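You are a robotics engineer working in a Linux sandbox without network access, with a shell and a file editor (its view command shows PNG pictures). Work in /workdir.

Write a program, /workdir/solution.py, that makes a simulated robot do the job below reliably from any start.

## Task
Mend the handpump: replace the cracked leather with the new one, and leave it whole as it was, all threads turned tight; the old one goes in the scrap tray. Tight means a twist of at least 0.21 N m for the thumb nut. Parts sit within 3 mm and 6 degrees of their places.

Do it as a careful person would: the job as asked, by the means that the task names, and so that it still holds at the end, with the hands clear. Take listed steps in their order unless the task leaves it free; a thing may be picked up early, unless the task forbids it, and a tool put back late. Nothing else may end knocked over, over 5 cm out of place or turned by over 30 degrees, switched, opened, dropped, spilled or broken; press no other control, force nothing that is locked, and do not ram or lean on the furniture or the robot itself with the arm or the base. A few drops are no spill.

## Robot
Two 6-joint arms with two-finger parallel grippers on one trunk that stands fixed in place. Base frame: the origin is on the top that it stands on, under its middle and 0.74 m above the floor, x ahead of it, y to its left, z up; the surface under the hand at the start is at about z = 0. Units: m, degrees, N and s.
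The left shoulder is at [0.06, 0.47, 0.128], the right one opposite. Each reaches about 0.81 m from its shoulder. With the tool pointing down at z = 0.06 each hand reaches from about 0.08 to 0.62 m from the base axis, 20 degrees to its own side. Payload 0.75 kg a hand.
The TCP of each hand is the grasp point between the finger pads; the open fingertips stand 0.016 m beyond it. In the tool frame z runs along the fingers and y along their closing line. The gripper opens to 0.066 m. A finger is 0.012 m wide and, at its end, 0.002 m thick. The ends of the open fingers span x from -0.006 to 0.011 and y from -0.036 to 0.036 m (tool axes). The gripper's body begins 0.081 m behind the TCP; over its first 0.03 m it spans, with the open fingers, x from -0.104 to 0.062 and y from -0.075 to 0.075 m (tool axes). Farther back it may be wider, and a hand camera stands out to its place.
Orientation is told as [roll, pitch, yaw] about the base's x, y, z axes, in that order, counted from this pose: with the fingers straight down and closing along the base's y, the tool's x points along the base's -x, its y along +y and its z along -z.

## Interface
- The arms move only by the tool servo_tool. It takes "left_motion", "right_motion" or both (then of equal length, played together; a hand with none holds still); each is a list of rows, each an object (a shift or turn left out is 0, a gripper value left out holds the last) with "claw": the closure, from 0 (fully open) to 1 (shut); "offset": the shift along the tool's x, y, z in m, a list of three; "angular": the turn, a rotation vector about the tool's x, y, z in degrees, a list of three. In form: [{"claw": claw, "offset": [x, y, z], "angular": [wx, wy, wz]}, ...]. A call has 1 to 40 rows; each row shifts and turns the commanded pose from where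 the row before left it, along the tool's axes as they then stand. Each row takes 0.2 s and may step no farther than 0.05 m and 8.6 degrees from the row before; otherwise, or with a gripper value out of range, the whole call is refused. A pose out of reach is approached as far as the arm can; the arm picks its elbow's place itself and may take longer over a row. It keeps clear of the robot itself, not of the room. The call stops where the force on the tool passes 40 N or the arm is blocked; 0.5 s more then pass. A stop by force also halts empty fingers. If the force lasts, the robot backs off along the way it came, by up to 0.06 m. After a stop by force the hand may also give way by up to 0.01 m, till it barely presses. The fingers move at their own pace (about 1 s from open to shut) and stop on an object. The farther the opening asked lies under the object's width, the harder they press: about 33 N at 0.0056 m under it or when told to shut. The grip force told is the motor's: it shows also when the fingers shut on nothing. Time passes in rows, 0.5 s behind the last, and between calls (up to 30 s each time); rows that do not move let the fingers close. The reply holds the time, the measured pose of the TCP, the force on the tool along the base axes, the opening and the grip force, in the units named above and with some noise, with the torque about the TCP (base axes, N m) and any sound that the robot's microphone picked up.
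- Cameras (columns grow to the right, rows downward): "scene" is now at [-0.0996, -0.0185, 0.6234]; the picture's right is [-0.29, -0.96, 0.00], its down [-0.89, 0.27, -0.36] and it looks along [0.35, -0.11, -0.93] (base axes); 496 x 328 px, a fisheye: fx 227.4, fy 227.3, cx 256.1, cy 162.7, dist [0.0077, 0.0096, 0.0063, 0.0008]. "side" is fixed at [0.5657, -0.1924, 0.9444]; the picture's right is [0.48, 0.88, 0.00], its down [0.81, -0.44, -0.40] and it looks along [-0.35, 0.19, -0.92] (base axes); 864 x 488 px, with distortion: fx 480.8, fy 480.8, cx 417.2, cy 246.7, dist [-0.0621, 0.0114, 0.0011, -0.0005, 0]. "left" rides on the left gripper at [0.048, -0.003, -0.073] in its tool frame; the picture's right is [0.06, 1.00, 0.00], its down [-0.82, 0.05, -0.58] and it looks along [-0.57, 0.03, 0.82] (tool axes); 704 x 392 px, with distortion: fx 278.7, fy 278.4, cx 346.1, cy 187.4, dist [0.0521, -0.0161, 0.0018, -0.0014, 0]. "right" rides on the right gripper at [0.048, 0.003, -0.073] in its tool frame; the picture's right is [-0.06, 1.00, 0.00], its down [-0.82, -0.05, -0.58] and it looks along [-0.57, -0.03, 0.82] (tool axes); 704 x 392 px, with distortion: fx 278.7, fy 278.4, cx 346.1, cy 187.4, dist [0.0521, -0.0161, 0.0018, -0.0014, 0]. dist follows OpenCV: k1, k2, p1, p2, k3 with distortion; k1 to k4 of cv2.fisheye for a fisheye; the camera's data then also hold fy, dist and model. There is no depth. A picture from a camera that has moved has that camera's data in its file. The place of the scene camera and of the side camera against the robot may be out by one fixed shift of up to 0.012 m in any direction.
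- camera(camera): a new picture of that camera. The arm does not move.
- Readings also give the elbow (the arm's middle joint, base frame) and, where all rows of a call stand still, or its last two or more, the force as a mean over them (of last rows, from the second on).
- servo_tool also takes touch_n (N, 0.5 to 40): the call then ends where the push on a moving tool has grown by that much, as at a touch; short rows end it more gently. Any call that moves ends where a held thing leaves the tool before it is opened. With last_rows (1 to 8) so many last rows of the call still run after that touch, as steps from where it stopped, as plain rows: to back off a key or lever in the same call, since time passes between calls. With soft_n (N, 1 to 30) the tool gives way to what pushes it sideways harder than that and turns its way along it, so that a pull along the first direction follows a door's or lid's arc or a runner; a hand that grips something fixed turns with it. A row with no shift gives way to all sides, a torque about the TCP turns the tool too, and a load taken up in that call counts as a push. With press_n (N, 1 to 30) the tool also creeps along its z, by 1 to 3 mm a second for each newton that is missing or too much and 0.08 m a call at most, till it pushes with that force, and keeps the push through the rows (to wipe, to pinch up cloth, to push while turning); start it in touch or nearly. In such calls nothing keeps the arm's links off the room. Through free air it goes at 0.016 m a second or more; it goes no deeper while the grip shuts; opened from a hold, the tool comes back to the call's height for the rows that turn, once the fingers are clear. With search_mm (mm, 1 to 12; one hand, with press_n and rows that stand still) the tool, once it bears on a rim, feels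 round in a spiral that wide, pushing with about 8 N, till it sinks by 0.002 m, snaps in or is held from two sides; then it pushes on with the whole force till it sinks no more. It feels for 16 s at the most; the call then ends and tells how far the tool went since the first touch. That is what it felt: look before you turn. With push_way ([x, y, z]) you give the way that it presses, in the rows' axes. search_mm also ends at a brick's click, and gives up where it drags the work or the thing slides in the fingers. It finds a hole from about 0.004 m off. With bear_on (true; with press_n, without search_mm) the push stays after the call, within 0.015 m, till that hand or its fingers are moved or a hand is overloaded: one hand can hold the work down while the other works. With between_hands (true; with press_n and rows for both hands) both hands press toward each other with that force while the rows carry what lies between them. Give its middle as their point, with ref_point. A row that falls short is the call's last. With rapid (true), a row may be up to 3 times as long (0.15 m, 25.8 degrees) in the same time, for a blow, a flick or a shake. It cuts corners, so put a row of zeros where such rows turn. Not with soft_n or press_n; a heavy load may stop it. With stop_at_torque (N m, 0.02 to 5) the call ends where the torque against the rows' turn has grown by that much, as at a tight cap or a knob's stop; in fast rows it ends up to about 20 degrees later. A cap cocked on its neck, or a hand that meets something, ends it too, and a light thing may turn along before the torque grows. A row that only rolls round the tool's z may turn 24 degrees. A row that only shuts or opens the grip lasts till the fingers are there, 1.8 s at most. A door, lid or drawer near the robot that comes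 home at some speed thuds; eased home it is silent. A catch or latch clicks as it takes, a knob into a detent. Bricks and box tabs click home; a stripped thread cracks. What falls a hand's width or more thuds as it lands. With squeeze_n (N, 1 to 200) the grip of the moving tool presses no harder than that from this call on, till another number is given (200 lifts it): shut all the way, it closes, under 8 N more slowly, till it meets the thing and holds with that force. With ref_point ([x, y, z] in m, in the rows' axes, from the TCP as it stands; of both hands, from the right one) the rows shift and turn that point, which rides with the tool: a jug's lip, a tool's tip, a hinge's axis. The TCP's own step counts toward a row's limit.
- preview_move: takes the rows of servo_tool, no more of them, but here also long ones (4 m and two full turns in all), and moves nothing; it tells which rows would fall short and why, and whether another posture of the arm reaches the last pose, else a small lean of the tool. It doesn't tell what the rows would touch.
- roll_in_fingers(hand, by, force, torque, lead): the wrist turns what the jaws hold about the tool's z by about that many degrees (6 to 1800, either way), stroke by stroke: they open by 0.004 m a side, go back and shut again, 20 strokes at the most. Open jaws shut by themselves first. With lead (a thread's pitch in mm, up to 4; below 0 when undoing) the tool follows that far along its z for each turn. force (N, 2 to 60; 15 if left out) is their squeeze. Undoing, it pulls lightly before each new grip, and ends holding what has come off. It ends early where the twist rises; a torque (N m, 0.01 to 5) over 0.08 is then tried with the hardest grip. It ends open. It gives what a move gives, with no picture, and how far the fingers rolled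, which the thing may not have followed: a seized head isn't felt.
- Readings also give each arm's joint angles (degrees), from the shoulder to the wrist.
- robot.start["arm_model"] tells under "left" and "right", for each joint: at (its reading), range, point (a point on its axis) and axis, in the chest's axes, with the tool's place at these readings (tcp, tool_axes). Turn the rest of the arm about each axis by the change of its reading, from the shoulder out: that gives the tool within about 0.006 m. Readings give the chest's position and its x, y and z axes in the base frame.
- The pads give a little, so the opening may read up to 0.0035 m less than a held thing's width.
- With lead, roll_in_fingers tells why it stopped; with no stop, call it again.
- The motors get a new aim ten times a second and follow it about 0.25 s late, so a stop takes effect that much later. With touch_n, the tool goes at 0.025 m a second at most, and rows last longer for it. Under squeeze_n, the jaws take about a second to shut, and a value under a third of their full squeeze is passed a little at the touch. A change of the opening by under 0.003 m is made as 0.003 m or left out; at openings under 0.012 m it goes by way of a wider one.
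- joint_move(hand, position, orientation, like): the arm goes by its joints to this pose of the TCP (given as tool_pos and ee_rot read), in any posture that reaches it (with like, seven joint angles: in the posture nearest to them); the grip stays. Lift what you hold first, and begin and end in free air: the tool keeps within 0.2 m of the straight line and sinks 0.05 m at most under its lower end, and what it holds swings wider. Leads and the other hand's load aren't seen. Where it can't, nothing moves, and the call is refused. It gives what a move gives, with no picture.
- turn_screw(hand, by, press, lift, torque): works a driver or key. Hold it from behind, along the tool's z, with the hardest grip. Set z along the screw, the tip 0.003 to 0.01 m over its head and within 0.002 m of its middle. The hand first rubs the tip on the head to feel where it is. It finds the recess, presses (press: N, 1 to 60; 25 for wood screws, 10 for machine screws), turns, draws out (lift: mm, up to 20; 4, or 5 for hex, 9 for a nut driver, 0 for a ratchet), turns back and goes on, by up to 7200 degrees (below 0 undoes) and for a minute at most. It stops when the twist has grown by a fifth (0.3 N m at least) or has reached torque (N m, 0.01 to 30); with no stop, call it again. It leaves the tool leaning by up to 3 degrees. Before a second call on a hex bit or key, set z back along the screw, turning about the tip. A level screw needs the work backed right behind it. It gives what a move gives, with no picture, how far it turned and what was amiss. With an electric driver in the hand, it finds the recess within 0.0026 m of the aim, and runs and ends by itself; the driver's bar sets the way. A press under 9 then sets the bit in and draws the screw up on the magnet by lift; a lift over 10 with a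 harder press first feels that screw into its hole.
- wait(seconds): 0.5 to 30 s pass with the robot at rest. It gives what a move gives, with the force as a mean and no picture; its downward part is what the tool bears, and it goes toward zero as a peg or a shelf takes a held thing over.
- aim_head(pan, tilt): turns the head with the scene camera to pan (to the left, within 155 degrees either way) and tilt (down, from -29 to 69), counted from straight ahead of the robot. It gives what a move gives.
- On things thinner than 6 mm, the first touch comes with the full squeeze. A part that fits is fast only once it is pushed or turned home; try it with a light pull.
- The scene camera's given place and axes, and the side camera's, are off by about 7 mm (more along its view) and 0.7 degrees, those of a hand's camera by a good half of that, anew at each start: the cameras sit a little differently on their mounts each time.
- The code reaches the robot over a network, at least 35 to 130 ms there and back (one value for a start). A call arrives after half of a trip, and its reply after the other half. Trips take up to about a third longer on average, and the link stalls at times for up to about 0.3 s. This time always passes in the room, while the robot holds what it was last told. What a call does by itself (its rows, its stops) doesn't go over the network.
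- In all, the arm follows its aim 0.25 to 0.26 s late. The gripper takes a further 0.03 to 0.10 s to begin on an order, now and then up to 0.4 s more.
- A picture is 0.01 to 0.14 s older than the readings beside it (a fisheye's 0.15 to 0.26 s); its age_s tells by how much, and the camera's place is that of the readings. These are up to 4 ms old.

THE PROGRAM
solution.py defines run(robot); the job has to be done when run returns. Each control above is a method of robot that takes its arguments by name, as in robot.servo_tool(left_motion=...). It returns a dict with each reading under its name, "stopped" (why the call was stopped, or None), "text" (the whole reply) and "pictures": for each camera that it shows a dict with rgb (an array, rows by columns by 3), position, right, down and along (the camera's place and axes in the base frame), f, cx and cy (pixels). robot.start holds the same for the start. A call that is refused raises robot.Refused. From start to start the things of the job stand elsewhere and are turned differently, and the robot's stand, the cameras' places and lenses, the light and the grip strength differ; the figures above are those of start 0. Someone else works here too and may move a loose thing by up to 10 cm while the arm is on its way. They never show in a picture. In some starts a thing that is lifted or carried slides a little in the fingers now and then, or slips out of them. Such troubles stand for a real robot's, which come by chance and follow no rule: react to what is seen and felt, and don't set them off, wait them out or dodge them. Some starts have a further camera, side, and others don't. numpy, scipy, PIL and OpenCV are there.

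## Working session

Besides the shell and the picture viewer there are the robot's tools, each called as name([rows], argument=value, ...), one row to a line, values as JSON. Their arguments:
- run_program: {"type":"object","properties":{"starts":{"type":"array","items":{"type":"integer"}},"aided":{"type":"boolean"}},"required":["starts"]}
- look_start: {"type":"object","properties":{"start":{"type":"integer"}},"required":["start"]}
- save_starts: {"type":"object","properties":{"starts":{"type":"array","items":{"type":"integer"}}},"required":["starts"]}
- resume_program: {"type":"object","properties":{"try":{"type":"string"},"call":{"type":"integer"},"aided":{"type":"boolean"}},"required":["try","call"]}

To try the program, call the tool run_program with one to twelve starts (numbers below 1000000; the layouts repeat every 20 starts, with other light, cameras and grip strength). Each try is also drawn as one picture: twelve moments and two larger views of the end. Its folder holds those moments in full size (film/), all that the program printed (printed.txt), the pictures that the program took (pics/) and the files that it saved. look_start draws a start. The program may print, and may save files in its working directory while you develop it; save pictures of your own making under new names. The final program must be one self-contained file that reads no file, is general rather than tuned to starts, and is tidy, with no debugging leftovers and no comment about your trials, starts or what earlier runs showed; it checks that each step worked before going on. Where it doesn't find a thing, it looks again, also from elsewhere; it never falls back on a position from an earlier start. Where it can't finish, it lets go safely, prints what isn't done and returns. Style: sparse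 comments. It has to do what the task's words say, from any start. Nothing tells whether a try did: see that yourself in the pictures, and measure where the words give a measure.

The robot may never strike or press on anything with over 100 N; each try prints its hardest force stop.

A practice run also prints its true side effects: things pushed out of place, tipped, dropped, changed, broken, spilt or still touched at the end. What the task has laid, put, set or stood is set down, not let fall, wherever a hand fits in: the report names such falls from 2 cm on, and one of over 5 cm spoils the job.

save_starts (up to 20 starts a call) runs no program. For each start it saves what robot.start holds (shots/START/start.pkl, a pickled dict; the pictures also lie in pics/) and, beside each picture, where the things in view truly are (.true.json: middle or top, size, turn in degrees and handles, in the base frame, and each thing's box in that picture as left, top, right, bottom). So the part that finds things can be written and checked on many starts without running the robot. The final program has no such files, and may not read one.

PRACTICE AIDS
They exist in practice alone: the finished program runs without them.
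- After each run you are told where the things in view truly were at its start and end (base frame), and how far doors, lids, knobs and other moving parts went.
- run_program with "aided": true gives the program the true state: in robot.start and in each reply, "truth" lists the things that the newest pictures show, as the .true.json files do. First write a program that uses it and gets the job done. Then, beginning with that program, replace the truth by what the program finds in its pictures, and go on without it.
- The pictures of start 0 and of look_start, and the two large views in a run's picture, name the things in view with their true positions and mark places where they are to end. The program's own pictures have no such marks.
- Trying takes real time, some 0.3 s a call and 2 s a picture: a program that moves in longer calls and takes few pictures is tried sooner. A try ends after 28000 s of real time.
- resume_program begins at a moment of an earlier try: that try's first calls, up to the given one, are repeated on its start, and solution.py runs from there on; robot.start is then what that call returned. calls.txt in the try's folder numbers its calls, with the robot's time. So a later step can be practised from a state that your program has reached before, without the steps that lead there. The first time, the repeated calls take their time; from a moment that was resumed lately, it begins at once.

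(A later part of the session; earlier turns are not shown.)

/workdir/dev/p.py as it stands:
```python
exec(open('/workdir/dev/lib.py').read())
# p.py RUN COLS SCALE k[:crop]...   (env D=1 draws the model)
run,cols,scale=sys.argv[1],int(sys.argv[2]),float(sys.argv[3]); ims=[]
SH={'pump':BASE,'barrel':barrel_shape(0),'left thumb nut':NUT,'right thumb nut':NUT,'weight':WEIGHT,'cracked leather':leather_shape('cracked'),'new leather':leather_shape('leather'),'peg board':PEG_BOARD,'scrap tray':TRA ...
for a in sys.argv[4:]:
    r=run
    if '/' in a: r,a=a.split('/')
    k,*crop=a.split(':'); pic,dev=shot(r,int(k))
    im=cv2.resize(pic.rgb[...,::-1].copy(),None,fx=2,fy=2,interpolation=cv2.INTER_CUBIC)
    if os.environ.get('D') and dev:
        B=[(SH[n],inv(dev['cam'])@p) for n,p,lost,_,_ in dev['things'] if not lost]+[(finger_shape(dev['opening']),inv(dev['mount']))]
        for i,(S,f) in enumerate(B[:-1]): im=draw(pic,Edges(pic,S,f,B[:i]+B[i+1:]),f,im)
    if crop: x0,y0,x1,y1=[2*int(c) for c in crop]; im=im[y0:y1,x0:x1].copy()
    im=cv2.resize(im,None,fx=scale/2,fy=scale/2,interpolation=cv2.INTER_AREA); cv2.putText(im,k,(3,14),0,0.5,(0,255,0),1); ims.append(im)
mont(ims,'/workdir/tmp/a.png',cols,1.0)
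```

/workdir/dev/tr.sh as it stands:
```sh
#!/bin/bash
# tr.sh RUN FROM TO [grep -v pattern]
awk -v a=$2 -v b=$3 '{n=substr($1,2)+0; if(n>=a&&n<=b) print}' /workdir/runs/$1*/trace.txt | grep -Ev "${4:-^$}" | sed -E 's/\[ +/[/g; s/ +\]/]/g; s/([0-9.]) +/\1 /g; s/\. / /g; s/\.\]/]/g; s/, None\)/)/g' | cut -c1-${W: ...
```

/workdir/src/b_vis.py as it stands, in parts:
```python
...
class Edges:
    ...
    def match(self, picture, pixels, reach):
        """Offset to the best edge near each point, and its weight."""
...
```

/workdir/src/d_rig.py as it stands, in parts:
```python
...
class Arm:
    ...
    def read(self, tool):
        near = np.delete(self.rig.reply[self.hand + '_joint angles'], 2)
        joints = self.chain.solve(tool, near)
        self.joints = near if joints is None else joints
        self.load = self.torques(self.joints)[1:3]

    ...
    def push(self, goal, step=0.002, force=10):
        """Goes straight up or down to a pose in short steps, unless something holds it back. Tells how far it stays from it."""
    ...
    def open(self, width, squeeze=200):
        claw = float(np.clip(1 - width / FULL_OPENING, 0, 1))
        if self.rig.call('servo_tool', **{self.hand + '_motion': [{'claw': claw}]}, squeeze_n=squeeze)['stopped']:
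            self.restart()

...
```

```bash
cd /workdir && W=170 dev/tr.sh 036_start217 345 504 'learn|drive|s0\.[0-3]|settle|push' | cut -c1-170 | grep -n -E "weight|plan|TROUBLE" | head -40
```

```text
1:#345 fit weight s0.75 n64 u0.2 d [-0 0.1 0.4 -0 -0 -0] at [-0 0.1 47.4] tilt 0.1 
2:#348 fit weight s0.73 n71 u0.1 d [0 0 -0.1 -0 -0 -0] at [0 0.1 47.3] tilt 0.0 
3:#350 fit weight s0.74 n80 u0.1 d [-0 -0 0.1 -0.1 0 0] at [-0 0.1 47.4] tilt 0.1 
6:#360 TROUBLE the weight slipped out of the fingers
7:#360 TROUBLE the weight slipped out of the fingers
8:#361 carry weight aside t=575
9:#361 seek weight t=575
10:#361 scan weight  1 t=575
12:#365 fit weight s0.49 n6 u0.3 d [0.9 0.5 0 -0.2 -0.1 0.6] at [101.1 -78.7 17.5] tilt 67.9 
13:#370 fit weight s0.47 n5 u0.3 d [0.7 -1.8 0 -0 0 0.1] at [111.4 -97.8 17.5] tilt 67.7 
14:#370 scan weight  2 t=590
16:#374 fit weight s0.55 n12 u0.4 d [-1.5 0.5 -0.2 0.4 0.3 0.3] at [92.3 -86 17.3] tilt 67.3 
18:#374 plan scrap tray ('right', 'lean 10', array([-3.2, -319.2,    3.9]))
46:#428 plan [0 0 42] ('left', 'lean 5', array([0.,  0., 42]))
63:#500 carry weight [0 0 47] 0.016999999999999998 t=806
64:#500 plan aside None
65:#500 plan lying None
66:#500 TROUBLE no hand can bring the weight there
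67:#501 carry weight [0 0 47] 0.016999999999999998 t=808
68:#501 plan aside None
69:#501 plan lying None
70:#501 TROUBLE no hand can bring the weight there
71:#501 carry weight [0 0 47] 0.016999999999999998 t=808
72:#501 plan aside None
73:#501 plan lying None
74:#501 TROUBLE no hand can bring the weight there
75:#501 carry weight [0 0 47] 0.016999999999999998 t=808
76:#501 plan aside None
77:#501 plan lying None
78:#501 TROUBLE no hand can bring the weight there
79:#501 carry weight [0 0 47] 0.016999999999999998 t=808
80:#501 plan aside None
81:#501 plan lying None
82:#501 TROUBLE no hand can bring the weight there
83:#501 carry weight [0 0 47] 0.016999999999999998 t=808
84:#501 plan aside None
85:#501 plan lying None
86:#501 TROUBLE no hand can bring the weight there
87:#501 carry weight [0 0 47] 0.016999999999999998 t=808
88:#501 plan aside None
```

```bash
cd /workdir && W=190 dev/tr.sh 036_start217 350 361 'learn' | cut -c1-220 | head -14; tail -3 runs/036_start217/trace.txt | cut -c1-100; D=1 python3 dev/p.py 036_start217 2 1.0 350 365 370 374; cat src/e_space.py; sed -n '/^Grip/,$p' src/b_xfind.py src/b_world.py src/c_kin.py | head -90
```

```text
#350 fit weight s0.74 n80 u0.1 d [-0 -0 0.1 -0.1 0 0] at [-0 0.1 47.4] tilt 0.1 
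#351 settle 1 [-0 -0.1 0.5 0.2 0.1 0.1]
#352 open 0 F[-2.1, 3.2, 2.4] T[-0.19, -0.09, -0.05] w16.5 g33
#360 !! servo_tool stopped in row 6 (left hand): the held thing left the tool; the commanded pose is now the measured one
#360 push h/lag/side/F -32.0/-2.0/0.8/-5 -27.4/-2.4/0.7/-6 -21.9/-1.9/0.3/-5 -16.4/-1.4/0.6/-5 -11.9/-1.9/1.0/-5 -6.4/-1.4/0.9/-5 -2.6/-2.6/1.5/-5
#360 TROUBLE the weight slipped out of the fingers
#360 TROUBLE the weight slipped out of the fingers
#361 carry weight aside t=575
#361 seek weight t=575
#361 scan weight  1 t=575
#501  plan lying None
#501  TROUBLE no hand can bring the weight there
#504 drive left 3 [-37.9 313.6 322.5] miss [ 0.3 -1.3 -0.8] q [ 15. -30. 100.  -0. 110.  15.] bias [


# ---------------------------------------------------------------- things, and the room between them

Grip = collections.namedtuple('Grip', 'height pad width opening squeeze leans')
FLAT = Grip(0.0025, (0.0037, 0, 0.013), 0.044, 0.054, 20, range(0, 51, 5))
KNURL = Grip(0.008, (0, 0, 0.013), 0.0296, 0.046, 200, range(0, 51, 5))
KNOB = Grip(0.0155, (0.003, 0, 0.012), 0.018, 0.036, 200, range(0, 51, 5))
HANDLE = Grip(HANDLE_HEIGHT, (0.002, 0, 0.0073), 0.018, 0.04, 200, range(0, 31, 10))
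TUBE = Grip(0.076, (0.002, 0, 0.008), 0.058, FULL_OPENING, 200, range(85, 121, 5))
SWEEP = np.array([9.0, 9.0, 7.0, 4.0, 4.0, 2.0])  # mm at the hand's farthest corner for each degree
FAR, BEST = 0.05, 21.0


class Thing:
    """`frame` is the thing's pose on the table or in its holder's tool; `seated` says that it sits on the pump.

    A grip names the height at which it is held, the point of the pads that goes there, its width there,
    the opening and squeeze to use, and how far the hand may lean from the thing's axis. `sides` are the
    directions in it that may point down when it has fallen over.
    """

    def __init__(self, name, solids, grip=None, sides=(), symmetric=True, weight=0.0):
        self.name, self.sides, self.symmetric, self.weight = name, sides, symmetric, weight
        self.top_grip, self.side_grip = grip, grip and grip._replace(leans=range(60, 91, 5))
        self.frame, self.holder, self.seated, self.lost = pose(), None, False, True
        self.bound_for, self.misses, self.mistakes = None, 0, 0
        self.shape(solids)

    def shape(self, solids):
        self.solids, self.points = solids, skin(solids)
        self.radius = float(np.linalg.norm(self.points[:, :2], axis=1).max())

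    @property
    def pose(self):
        return self.holder.tool() @ self.frame if self.holder else self.frame

    @property
    def foot(self):
        """The height of its lowest point."""
        return (self.points @ self.pose[2, :3]).min() + self.pose[2, 3]

    @property
    def fallen(self):
        """Whether it lies on its side, or is held from the side."""
        return tilt(self.frame) > 55

    @property
    def round(self):
        """Whether the hand may hold it from all round its axis."""
        return self.symmetric or self.fallen

    @property
    def grip(self):
        return self.side_grip if self.fallen else self.top_grip

    def resting(self):
        return upright(self.frame) if tilt(self.frame) < 5 and self.frame[2, 2] > 0 else self.frame

    def spins(self):
        return headings(0, 360, 15) if self.round else [pose()]

    def laid(self, turn):
        """Its pose on the table when turned so, with its middle over the origin."""
        points = apply(pose(turn=turn), self.points)
        return pose(-np.r_[points[:, :2].mean(0), points[:, 2].min()], turn)

    def stances(self):
        """The poses in which it may lie on the table, one list for each side that is down."""
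        return [[pose()] if self.symmetric else headings(0, 360, 15),
                *([turn @ self.laid(turn_onto(side, -Z)) for turn in headings(0, 360, 15)] for side in self.sides)]


class Hull:
    """Six-sided solids, for telling how near points come to them."""

    def __init__(self, solids):
        self.normals, self.offsets = np.vstack([s.normals for s in solids]), np.hstack([s.offsets for s in solids])
        self.corners = corners(solids)
        self.middle, self.half = (self.corners.max(0) + self.corners.min(0)) / 2, np.ptp(self.corners, axis=0) / 2 + FAR

    def distance(self, frame, points):
        local = (points - frame[:3, 3]) @ frame[:3, :3]
        local = local[(np.abs(local - self.middle) < self.half).all(1)]
        if not len(local):
            return FAR
        return min(FAR, (self.normals @ local.T - self.offsets[:, None]).reshape(-1, 6, len(local)).max(1).min())

    def lowest(self, frame):
        return (self.corners @ frame[2, :3]).min() + frame[2, 3]

    def from_wall(self, frame):
        return WALL_X - (self.corners @ frame[0, :3]).max() - frame[0, 3]


def bounds(solid):
    (x0, y0, z0), (x1, y1, z1) = corners([solid]).min(0), corners([solid]).max(0)
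    return Solid(box(x0, x1, y0, y1), z0, z1, 'finger')


class Space:
    """The room that an arm, with its fingers so far open and with what it holds, has among some points."""

    def __init__(self, arm, points, opening, held=None, margin=1.0):
        self.arm, self.points, self.margin = arm, points, margin
        self.fingers, self.hand, self.forearm = Hull(finger_shape(opening)), Hull(HAND), Hull(FOREARM)
        self.load = held and Hull(moved([bounds(solid) for solid in held.solids], held.frame))

    def clearance(self, joints, table=True):
        frames = self.arm.frames(joints)
        low = [self.fingers] + [self.load] * bool(self.load)
        return min(self.forearm.distance(frames[2], self.points), self.hand.lowest(frames[6]), self.hand.from_wall(frames[6]),
                   *(hull.distance(frames[6], self.points) for hull in low + [self.hand]),
                   *(hull.lowest(frames[6]) for hull in low if table))

    def rate(self, tool, rise, way=Z):
        """How well the arm can work at a pose and so far from it along the way in, up to BEST."""
        path = []
        for height in (rise, 0, 0.008, (0.008 + rise) / 2):
            path.append(self.arm.joints_for(shifted(tool, height * way), path[0] if path else NEUTRAL))
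            if path[-1] is None or self.arm.chain.room(path[-1]) < 8 * self.margin:
                return -np.inf
        close = self.clearance(path[1], False)
        if close < 0.001 * self.margin:
            return -np.inf
        clear = min(self.clearance(path[k], False) for k in (0, 2, 3))
        room = min(map(self.arm.chain.room, path[:2]))
        return 0.3 * min(room, 30) + 400 * min(clear, 0.02) + 500 * min(close, 0.008) if clear > 0.004 * self.margin else -np.inf

    def leg(self, start, end, least):
        """The cost of going straight in the joints, and the least clearance on the way."""
        length = norm((end - start) * SWEEP)
        clear = []
        for share in np.linspace(0, 1, int(length / 14) + 2):
            clear.append(self.clearance(start + share * (end - start)))
            if clear[-1] < least:
                return np.inf, 0.0
        return 20 + length * np.mean(1 + np.maximum((0.04 - np.array(clear)) / 0.008, 0) ** 2), min(clear)

    def route(self, goal):
        """Legs (joints at the end, least clearance) from where the arm is to the goal's joints."""
        arm = self.arm
        nodes = [arm.joints, goal]
        for joints in nodes + [(arm.joints + goal) / 2]:
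            frames = arm.frames(joints)
            inward = unit((frames[0] - frames[6])[:3, 3] * [1, 1, 0])
            ways = itertools.product((Z, -frames[6][:3, 2], Z + inward, 0.3 * Z + X, 0.3 * Z - X), (0.04, 0.09, 0.16))
            for via in [*(arm.joints_for(shifted(frames[6], far * unit(way)), joints) for way, far in ways),
                        *(joints - SHOULDER * lift for lift in (4, 9, 16))]:
                if via is not None and arm.chain.room(via) > 5 and self.clearance(via) > 0.012 \
                        and min(norm((via - node) * SWEEP) for node in nodes) > 25:
                    nodes.append(via)
        ends = min(self.clearance(nodes[0]), self.clearance(goal))
        nodes, least, known = np.array(nodes), min(0.008, ends - 0.002), {}
        costs = 40 + 1.6 * np.linalg.norm((nodes[:, None] - nodes) * SWEEP, axis=-1)
        while True:
            total, before = dijkstra(costs, indices=1, return_predecessors=True)
            if not np.isfinite(total[0]):
                raise Trouble(f'the {arm.hand} arm finds no clear way')
            path = [0]
            while path[-1] != 1:
                path.append(before[path[-1]])
            legs = list(zip(path, path[1:]))
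            if all(leg in known for leg in legs):
                return [(nodes[b], known[a, b]) for a, b in legs]
            a, b = next(leg for leg in legs if leg not in known)
            costs[a, b], known[a, b] = self.leg(nodes[a], nodes[b], least)
            costs[b, a], known[b, a] = costs[a, b], known[a, b]
```

View /workdir/tmp/a.png

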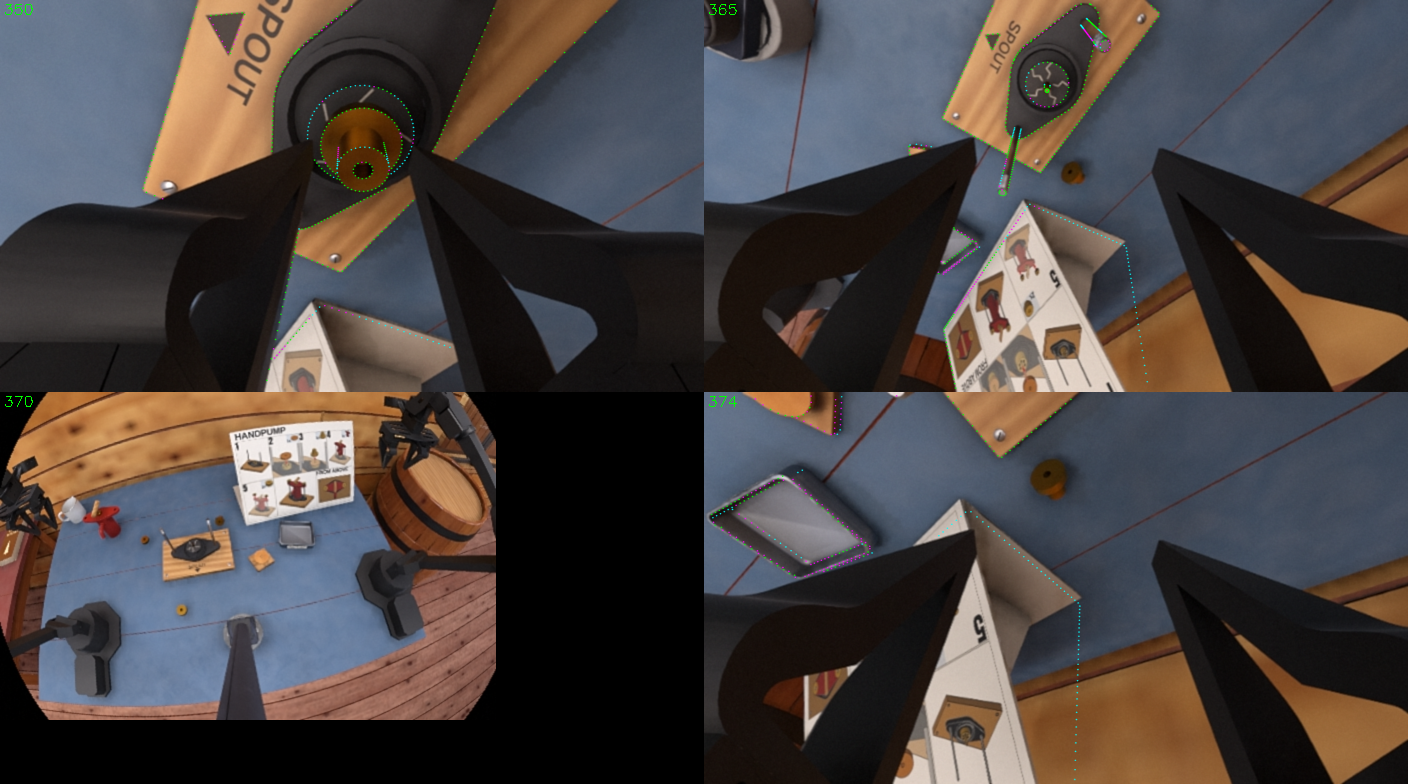

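```bash
cd /workdir && python3 - <<'EOF'
import glob,re
n=0
for d in sorted(glob.glob('runs/*/')):
    try: T=open(d+'trace.txt').read().split('\n')
    except: continue
    if not any('survey' in l for l in T[:3]): continue
    n+=1; carry=take=push=None; seen=set(); ph=None
    for l in T:
        m=re.match(r'#(\d+) +(\S+) ?(.*)',l)
        if not m: continue
        k,w,r=m.groups()
        if w=='carry': carry=r
        if w in('take','put'): ph=w
        if w=='push': push=r.split()[1:]
        if w=='TROUBLE' and 'slipped' in r and k not in seen:
            seen.add(k); print(d[5:-1],k,ph,re.sub(' +',' ',carry)[:45],'|',len(push),push[0][:5],push[-1][:5])
print(n)
EOF
```

```text
012_start1 829 take right thumb nut [ 0. -64. 150.] 0.00900000000 | 8 -32.5 -2.4/
014_start1 346 put weight aside t=534 | 8 -31.1 4.2/-
019_start5 520 take weight [ 0. 0. 47.] 0.016999999999999998 t=85 | 4 -31.9 -16.9
028_start111 308 take barrel aside t=479 | 8 -50.9 -13.0
029_start122 133 take left thumb nut aside t=217 | 4 -14.5 0.1/-
029_start122 272 take right thumb nut aside t=455 | 5 -18.0 1.9/-
029_start122 363 take barrel aside t=586 | 10 -39.5 5.0/-
029_start122 430 take weight aside t=701 | 7 -30.3 0.6/0
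029_start122 503 take cracked leather scrap tray t=805 | 7 -26.5 4.0/-
029_start125 147 take left thumb nut aside t=226 | 8 -29.1 4.2/-
029_start125 345 take right thumb nut aside t=543 | 8 -32.9 4.1/-
029_start125 411 take barrel aside t=652 | 8 -37.0 0.2/-
029_start125 481 take weight aside t=764 | 5 -16.0 4.6/-
029_start125 561 take cracked leather scrap tray t=882 | 7 -27.5 6.1/1
029_start125 687 take new leather [ 0. 0. 42.] 0.022 t=1123 | 8 -34.1 2.4/-
029_start127 152 take left thumb nut aside t=228 | 6 -21.9 0.9/-
029_start127 342 take right thumb nut aside t=517 | 7 -32.0 2.1/1
029_start127 439 take barrel aside t=661 | 5 -21.2 -0.2/
029_start127 509 take weight aside t=769 | 4 -20.3 -0.4/
029_start127 585 take cracked leather scrap tray t=871 | 6 -19.4 3.8/-
029_start127 677 take new leather [ 0. 0. 42.] 0.022 t=1066 | 8 -30.6 4.9/-
030_start120 619 take weight [ 0. 0. 47.] 0.016999999999999998 t=91 | 8 -32.5 2.2/-
030_start120 650 take weight [ 0. 0. 47.] 0.016999999999999998 t=97 | 8 -31.8 -0.1/
030_start120 730 take barrel [ 0. 0. 30.] 0.0262 t=1162 | 7 -32.1 0.0/0
030_start120 926 take barrel [ 0. 0. 30.] 0.0262 t=1641 | 8 -31.7 5.4/0
030_start120 1088 take left thumb nut [ 0. 64. 150.] 0.0090000000000 | 6 -22.6 4.5/1
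030_start120 1113 take left thumb nut [ 0. 64. 150.] 0.0090000000000 | 7 -27.6 3.2/-
030_start124 328 take barrel aside t=503 | 3 -54.3 -42.1
030_start124 554 take weight [ 0. 0. 47.] 0.016999999999999998 t=86 | 8 -32.7 1.9/-
030_start124 582 take weight [ 0. 0. 47.] 0.016999999999999998 t=92 | 7 -29.9 1.4/0
030_start124 670 take barrel [ 0. 0. 30.] 0.0262 t=1061 | 8 -33.2 0.8/-
030_start124 698 take barrel [ 0. 0. 30.] 0.0262 t=1100 | 8 -30.2 2.1/-
030_start124 897 take left thumb nut [ 0. 64. 150.] 0.0090000000000 | 6 -25.8 0.1/-
030_start124 921 take left thumb nut [ 0. 64. 150.] 0.0090000000000 | 7 -29.0 1.4/-
030_start124 1059 take right thumb nut [ 0. -64. 150.] 0.00900000000 | 4 -13.1 0.1/-
030_start124 1082 take right thumb nut [ 0. -64. 150.] 0.00900000000 | 5 -18.4 0.7/-
030_start133 532 take weight [ 0. 0. 47.] 0.016999999999999998 t=85 | 8 -31.6 4.1/-
030_start133 555 take weight [ 0. 0. 47.] 0.016999999999999998 t=92 | 7 -29.5 -0.2/
030_start133 634 take barrel [ 0. 0. 30.] 0.0262 t=1080 | 7 -31.7 0.5/0
030_start133 661 take barrel [ 0. 0. 30.] 0.0262 t=1117 | 8 -33.7 2.0/-
030_start133 895 take left thumb nut [ 0. 64. 150.] 0.0090000000000 | 6 -21.3 3.2/-
030_start133 918 take left thumb nut [ 0. 64. 150.] 0.0090000000000 | 7 -26.5 3.2/-
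030_start133 1060 take right thumb nut [ 0. -64. 150.] 0.00900000000 | 4 -12.2 1.7/-
030_start133 1082 take right thumb nut [ 0. -64. 150.] 0.00900000000 | 5 -18.5 2.0/-
032_start141 147 take left thumb nut aside t=216 | 8 -30.0 2.6/-
032_start141 342 take weight aside t=535 | 6 -29.2 0.3/1
032_start142 146 take left thumb nut aside t=214 | 8 -30.7 4.0/-
032_start142 354 take weight aside t=551 | 7 -29.4 4.0/0
032_start146 154 take left thumb nut aside t=229 | 6 -28.2 5.2/2
032_start146 325 take right thumb nut aside t=494 | 6 -28.1 -0.0/
033_start143 285 take right thumb nut aside t=445 | 8 -31.5 1.8/-
034_start202 319 take barrel aside t=483 | 2 -53.2 -47.2
034_start202 589 put new leather [ 0. 0. 42.] 0.022 t=864 | 7 -32.3 -0.1/
034_start209 155 put left thumb nut aside t=237 | 8 -32.5 2.7/-
036_start216 675 take left thumb nut [ 0. 64. 150.] 0.0090000000000 | 2 -31.1 -26.9
036_start217 360 take weight aside t=541 | 7 -32.0 -2.6/
036_start219 672 take left thumb nut [ 0. 64. 150.] 0.0090000000000 | 6 -30.2 -1.8/
036_start225 568 take barrel [ 0. 0. 30.] 0.0262 t=924 | 4 -32.1 -17.6
69
```

```bash
cd /workdir && cat dev/t3.py; cat dev/res.py; cat src/b_xfind.py; cat tmp/sc.py; ls dev tmp | head -120 | tr '\n' ' '
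```

```text
exec(open('/workdir/dev/fake.py').read())
for k in map(int,sys.argv[1:]):
    j=fake(k); out='%2d '%k; t0=time.time(); slow=0
    out+=' '.join('%s'%[j.astride(a,n,0,0)[0] for a in j.arms] for n in j.nuts)
    steps=[(j.nuts[0],ASIDE),(j.nuts[1],ASIDE),(j.barrel,ASIDE),(j.weight,ASIDE),(j.cracked,j.tray),(j.leather,j.seats[j.cracked]),(j.weight,j.seats[j.weight]),(j.barrel,j.seats[j.barrel])]+[(n,shifted(j.seats[n],.008*Z)) for n in j.nuts]
    for n in j.nuts: n.frame=shifted(n.frame,.008*Z)
    for th,goal in steps:
        try:
            t1=time.time()
            arm,grip=j.choose(th,goal); pts=j.obstacles(th); sp=Space(arm,pts,th.grip.opening)
            rise=j.hover(th,th.frame,pts); s0=sp.rate(j.grasp(th,grip),rise)
            s1,place=j.best_place(sp,th,grip,j.places(th,goal)); slow=max(slow,time.time()-t1)
            arm.joints=arm.home.copy(); q=arm.joints_for(shifted(th.frame@grip,rise*Z))
            r0=Space(arm,j.obstacles(),th.grip.opening).route(q); arm.joints=q
            th.frame=inv(grip); th.holder=arm
            r1=Space(arm,pts,th.grip.width,th).route(arm.joints_for(shifted(place,j.hover(th,place,pts)*Z)@grip))
            th.holder=None; th.frame=place
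            out+='|%s%s%d %.0f/%.0f r%d,%d c%.0f'%(th.name[:2],arm.hand[0].upper(),tilt(grip),s0,s1,len(r0),len(r1),1e3*min(c for _,c in r0+r1))
            if goal is ASIDE: out+=' @%.2f,%.2f'%tuple(place[:2,3])
        except Trouble as e: out+='|FAIL '+str(e); th.holder=None; th.lost=True
    print(out,'%.0fs max %.0f'%(time.time()-t0,slow),flush=True)
# res.py RUN CALL STEP [extra.py]: builds solution.py that goes on from a moment of a try (arms in free air)
import pickle,sys,glob,os,numpy as np
run,k,step=sys.argv[1],int(sys.argv[2]),int(sys.argv[3])
L=pickle.load(open(glob.glob(f'/workdir/runs/{run}*/log.pkl')[0],'rb'))
dev=[r['dev'] for n,kw,r in L[:k] if 'dev' in r][-1]
s=int(glob.glob(f'/workdir/runs/{run}*/')[0].split('start')[1].strip('/'))
S=pickle.load(open(f'/workdir/shots/{s%20}/start.pkl','rb'))
T0=[t for t in L[13][2]['truth'] if 'plunger' in t['name']]
extra=open(sys.argv[4]).read() if len(sys.argv)>4 else 'def prepare(job): pass\n'
open('/workdir/tmp/res_x.py','w').write(f'''
{extra}
class Proxy:
    def __init__(s, r): s.r = r; s.start = {{'arm_model': {S['arm_model']!r}, **r.start, 'chest position': {list(S['chest position'])!r}, 'truth': {T0!r}}}
    def __getattr__(s, n): return getattr(s.r, n)
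def survey(self):
    B = inv(np.array({dev['base'].tolist()!r})); self.rig.state[:3] = *B[:2, 3], heading(B[:, 0])
    for t, (n, p, lost, seated, held) in zip(self.things, {[(n,p.tolist(),bool(a),bool(b),bool(c)) for n,p,a,b,c in dev['things']]!r}):
        t.frame, t.lost, t.seated = np.array(p), lost, seated
    self.on_peg = {step} < 8
    self.rig.call('wait', seconds=1)
    for arm in self.arms:
        arm.anchor(); arm.open(FULL_OPENING); self.sight_fingers(arm)
    picture = self.head_picture(HEAD_VIEWS[0])
    self.overview = self.table_view(picture, self.bodies(self.rig.base() @ picture.told, None))
    self.overview.tones[:] = np.where((cv2.dilate(np.uint8(self.overview.tones[..., RED] > 0.3), np.ones((35, 35))) > 0)[..., None], UNSEEN, self.overview.tones)
    for arm in self.arms[::-1]: self.sight_pump(arm)
    prepare(self)
Job.survey = survey
_steps = Job.steps
Job.steps = lambda self: _steps(self)[{step}:{os.environ.get('END','')}]
_run2 = run
def run(robot): _run2(Proxy(robot))
''')
os.system('/workdir/dev/mk.sh dev/dbg.py tmp/res_x.py')


# ---------------------------------------------------------------- finding things by their colours

TABLE, RED, WARM, GREY, PALE = range(5)
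UNSEEN = 0.6, 0.1, 0.1, 0.1, 0.1


def tones(colours):
    """How much each colour is the table's, red, warm (wood, brass, leather), grey and pale, each from 0 to 1."""
    def above(value, edge, width):
        return np.clip((value - edge) / width + 0.5, 0, 1)
    r, g, b = np.moveaxis(np.asarray(colours, np.float32) + 5, -1, 0)
    cool = (b - r) / (r + g + b)
    table, hot = above(cool, 0.1, 0.05), above(-cool, 0.1, 0.07)
    red, plain = hot * above((r - g) / (r - b + 1e-3), 0.8, 0.15), 1 - table - hot
    return np.stack([table, red, hot - red, 0.99 * plain, plain * above(g, 140, 40)], -1)


def balanced(picture):
    """A picture's colours without the cast that shows on the table."""
    colours = picture.smooth
    bluish = colours[colours[..., 2] > 1.1 * colours[..., 0] + 5]
    if len(bluish) < 0.02 * picture.size.prod():
        return colours
    return colours * np.median(unit(np.array(COLOURS['table'])) / unit(bluish + 1), 0)


def strays(picture, camera, known, solids):
    """The three likeliest points on the known bodies that are hidden by something with these solids' colours."""
    pixels = np.stack(np.meshgrid(*(np.arange(0, size, 3) for size in picture.size)), -1)
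    rays, hues = picture.rays(pixels.reshape(-1, 2)), unit(balanced(picture)[::3, ::3].reshape(-1, 3) + 3)
    depth, expected, _ = cast(known, rays)
    own = {tuple(colour) for solid in solids for colour in solid.colours}
    unlike = np.min([np.linalg.norm(hues - unit(np.array(colour)), axis=1) for colour in own], 0)
    odd = np.zeros(len(rays), np.float32)
    for colour in set(map(tuple, expected[np.isfinite(depth) & (depth > 0.15)])) - own - {COLOURS['paper']}:
        here = (expected == colour).all(1) & np.isfinite(depth)
        odd[here] = np.linalg.norm(hues[here] - np.median(hues[here], 0), axis=1) > unlike[here] + 0.02
    odd = odd.reshape(pixels.shape[:2])
    score, points = ((cv2.GaussianBlur(odd, (0, 0), 3) - cv2.GaussianBlur(odd, (0, 0), 9)).ravel() * np.isfinite(depth)), []
    while len(points) < 3 and score.max() > 0.15:
        best = score.argmax()
        points.append(apply(camera, rays[best] * depth[best]))
        score[rays @ rays[best] > np.cos(0.07)] = 0
    return points


def corners(solids):
    return np.vstack([ring for solid in solids for ring in (solid.low, solid.high)])


def marks(solids, eye, pitch):
    """Points that show from the eye on a thing and on the table at its foot, and the tone to expect at each."""
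    shadow = corners(solids)
    shadow = eye + (shadow - eye) * eye[2] / np.maximum(eye[2] - shadow[:, 2:], 0.3 * eye[2])
    spans = [np.arange(np.floor(low / pitch) - 3, np.ceil(high / pitch) + 4) * pitch
             for low, high in zip(shadow.min(0)[:2], shadow.max(0)[:2])]
    grid = np.stack(np.meshgrid(*spans, [0]), -1)[:, :, 0]
    points = grid.reshape(-1, 3)
    rays = unit(points - eye)
    depth, colour, which = cast([(solids, pose(-eye))], rays)
    hit = which >= 0
    points[hit] = eye + rays[hit] * depth[hit, None]
    from_any, from_foot = (cv2.distanceTransform(np.uint8(~part).reshape(grid.shape[:2]), cv2.DIST_L2, 3).ravel()
                           for part in (hit, hit & (points[:, 2] < 0.07)))
    keep = hit | ((from_any > 1.2) & (from_foot < 3))
    return points[keep], tones(colour[keep]).argmax(1)


class TopView:
    """A picture's tones laid out over the table, within `reach` of a place. Known bodies are left out."""

    def __init__(self, picture, camera, middle, reach, cell, known=()):
        self.picture, self.camera, self.middle, self.cell = picture, camera, np.r_[middle[:2], 0], cell
        steps = np.arange(-reach, reach, cell)
        self.grid = np.stack(np.meshgrid(steps, steps, [0]), -1)[:, :, 0] + self.middle
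        self.layers, self.tones = {}, tones(balanced(picture))
        paper = np.uint8(self.tones[..., PALE] > 0.5)
        cv2.drawContours(paper, cv2.findContours(paper, cv2.RETR_EXTERNAL, cv2.CHAIN_APPROX_SIMPLE)[0], -1, 1, cv2.FILLED)
        self.tones[..., PALE] = paper
        hidden = np.zeros_like(paper)
        for solids, frame in known:
            for solid in solids:
                seen = apply(frame, skin([solid]))
                seen = seen[seen[:, 2] > 0.3 * np.linalg.norm(seen, axis=1)]
                if len(seen):
                    cv2.fillConvexPoly(hidden, cv2.convexHull(picture.pixels(seen).astype(np.int32)), 1)
        self.tones[cv2.dilate(hidden, np.ones((3, 3))) > 0] = UNSEEN

    def layer(self, tone, height):
        if (tone, height) not in self.layers:
            pixels = self.picture.pixels(apply(inv(self.camera), self.grid + height * Z)).astype(np.float32)
            self.layers[tone, height] = cv2.remap(self.tones[..., tone].copy(), pixels, None, cv2.INTER_LINEAR, borderValue=UNSEEN[tone])
        return self.layers[tone, height]

    def score(self, solids, pitch):
        points, expected = marks(solids, self.camera[:3, 3] - self.middle, pitch)
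        heights, counts = np.round(points[:, 2] / 0.015) * 0.015, np.bincount(expected)
        weights = counts[expected] ** -0.5 / np.sqrt(counts).sum()
        cells = np.round(points[:, :2] / self.cell).astype(int)
        half, score = np.abs(cells).max(), 0
        for tone, height in set(zip(expected, heights)):
            chosen, kernel = (expected == tone) & (heights == height), np.zeros((2 * half + 1,) * 2, np.float32)
            np.add.at(kernel, tuple(cells[chosen].T[::-1] + half), weights[chosen])
            score += cv2.filter2D(self.layer(tone, height), -1, kernel, borderType=cv2.BORDER_CONSTANT)
        return score

    def find(self, solids, stances):
        """The three best places for a thing on the table: for each, the likely poses with their scores from 0 to 1."""
        size = np.ptp(corners(solids)[:, :2], axis=0).min()
        scores = [np.array([self.score(moved(solids, stance), max(size / 12, self.cell)) for stance in side]) for side in stances]
        best, places = np.vstack(scores).max(0), []
        for _ in range(3):
            near = np.linalg.norm(self.grid - self.grid.reshape(-1, 3)[best.argmax()], axis=-1) < 0.7 * size
            poses = []
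            for side, score in zip(stances, scores):
                local = score[:, near] * (best[near] > 0)
                tops = local.max(1)
                tops *= tops >= np.maximum(np.roll(tops, 1), np.roll(tops, -1))
                poses += [(tops[k], shifted(side[k], self.grid[near][local[k].argmax()])) for k in np.argsort(-tops)[:3]]
            places.append(sorted(poses, key=lambda option: -option[0]))
            best[near] = 0
        return places


def headings(first, last, step):
    return [pose(turn=rot(angle * Z)) for angle in range(first, last, step)]
# sc.py RUN THING x y K... : offline scan
__name__='x'
exec(open('/workdir/dev/rf.py').read())
run,name=sys.argv[1:3]; place=np.array([float(sys.argv[3]),float(sys.argv[4]),0])/1e3
for k in map(int,sys.argv[5:]):
    j,a,pic=state(run,k); t=[t for t in j.things if t.name.startswith(name)][0]; t.lost=True; t0=time.time()
    fits=[j.fit(pic,a.camera(),a,t,*g) for g in j.candidates(pic,a,t,place)]
    print(k,len(fits),'%.0fs'%(time.time()-t0),' | '.join('%.2f n%d %s z%.0f'%(f.merit,f.count,(1e3*f.frame[:3,3]).round().astype(int),np.degrees(np.arccos(f.frame[2,2]))) for f in sorted(fits,key=lambda f:-f.merit)[:3]))
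dev: a_old.py b1.py b2.py ba0.py c1.py c10.py c11.py c12.py c13.py c14.py c15.py c16.py c2.py c3.py c4.py c5.py c6.py c7.py c8.py c9.py calib.py common.py dbg.py draw.py drop.py e1.py e10.py e2.py e3.py e4.py e5.py e6.py e7.py e8.py e9.py ed.py fake.py h1.py h2.py h3.py kin.py lib.py mk.sh mont.py nh.py p.py pics.py plot.py replay.py res.py rf.py sum.py t1.py t2.py t3.py t4.py t5.py t6.py t7.py t8.py tip.py tr.sh tw.py vis0.py x0.py x1.py  tmp: D.pkl a.png a.py all_left.png all_right.png all_scene.png b.png b0.txt creep.py d1.py dips.py e.py free.py heads.pkl hub.py hub2.py l.py lag.pkl o1 o2 p.py path.py q1.py q2.py q3.py q4.py q5.py q6.py q7.py res_x.py rows.pkl s.py sc.py src_v0 stud.py t3a.txt t3b.txt t4.py undo.py w0.txt z.py 
```

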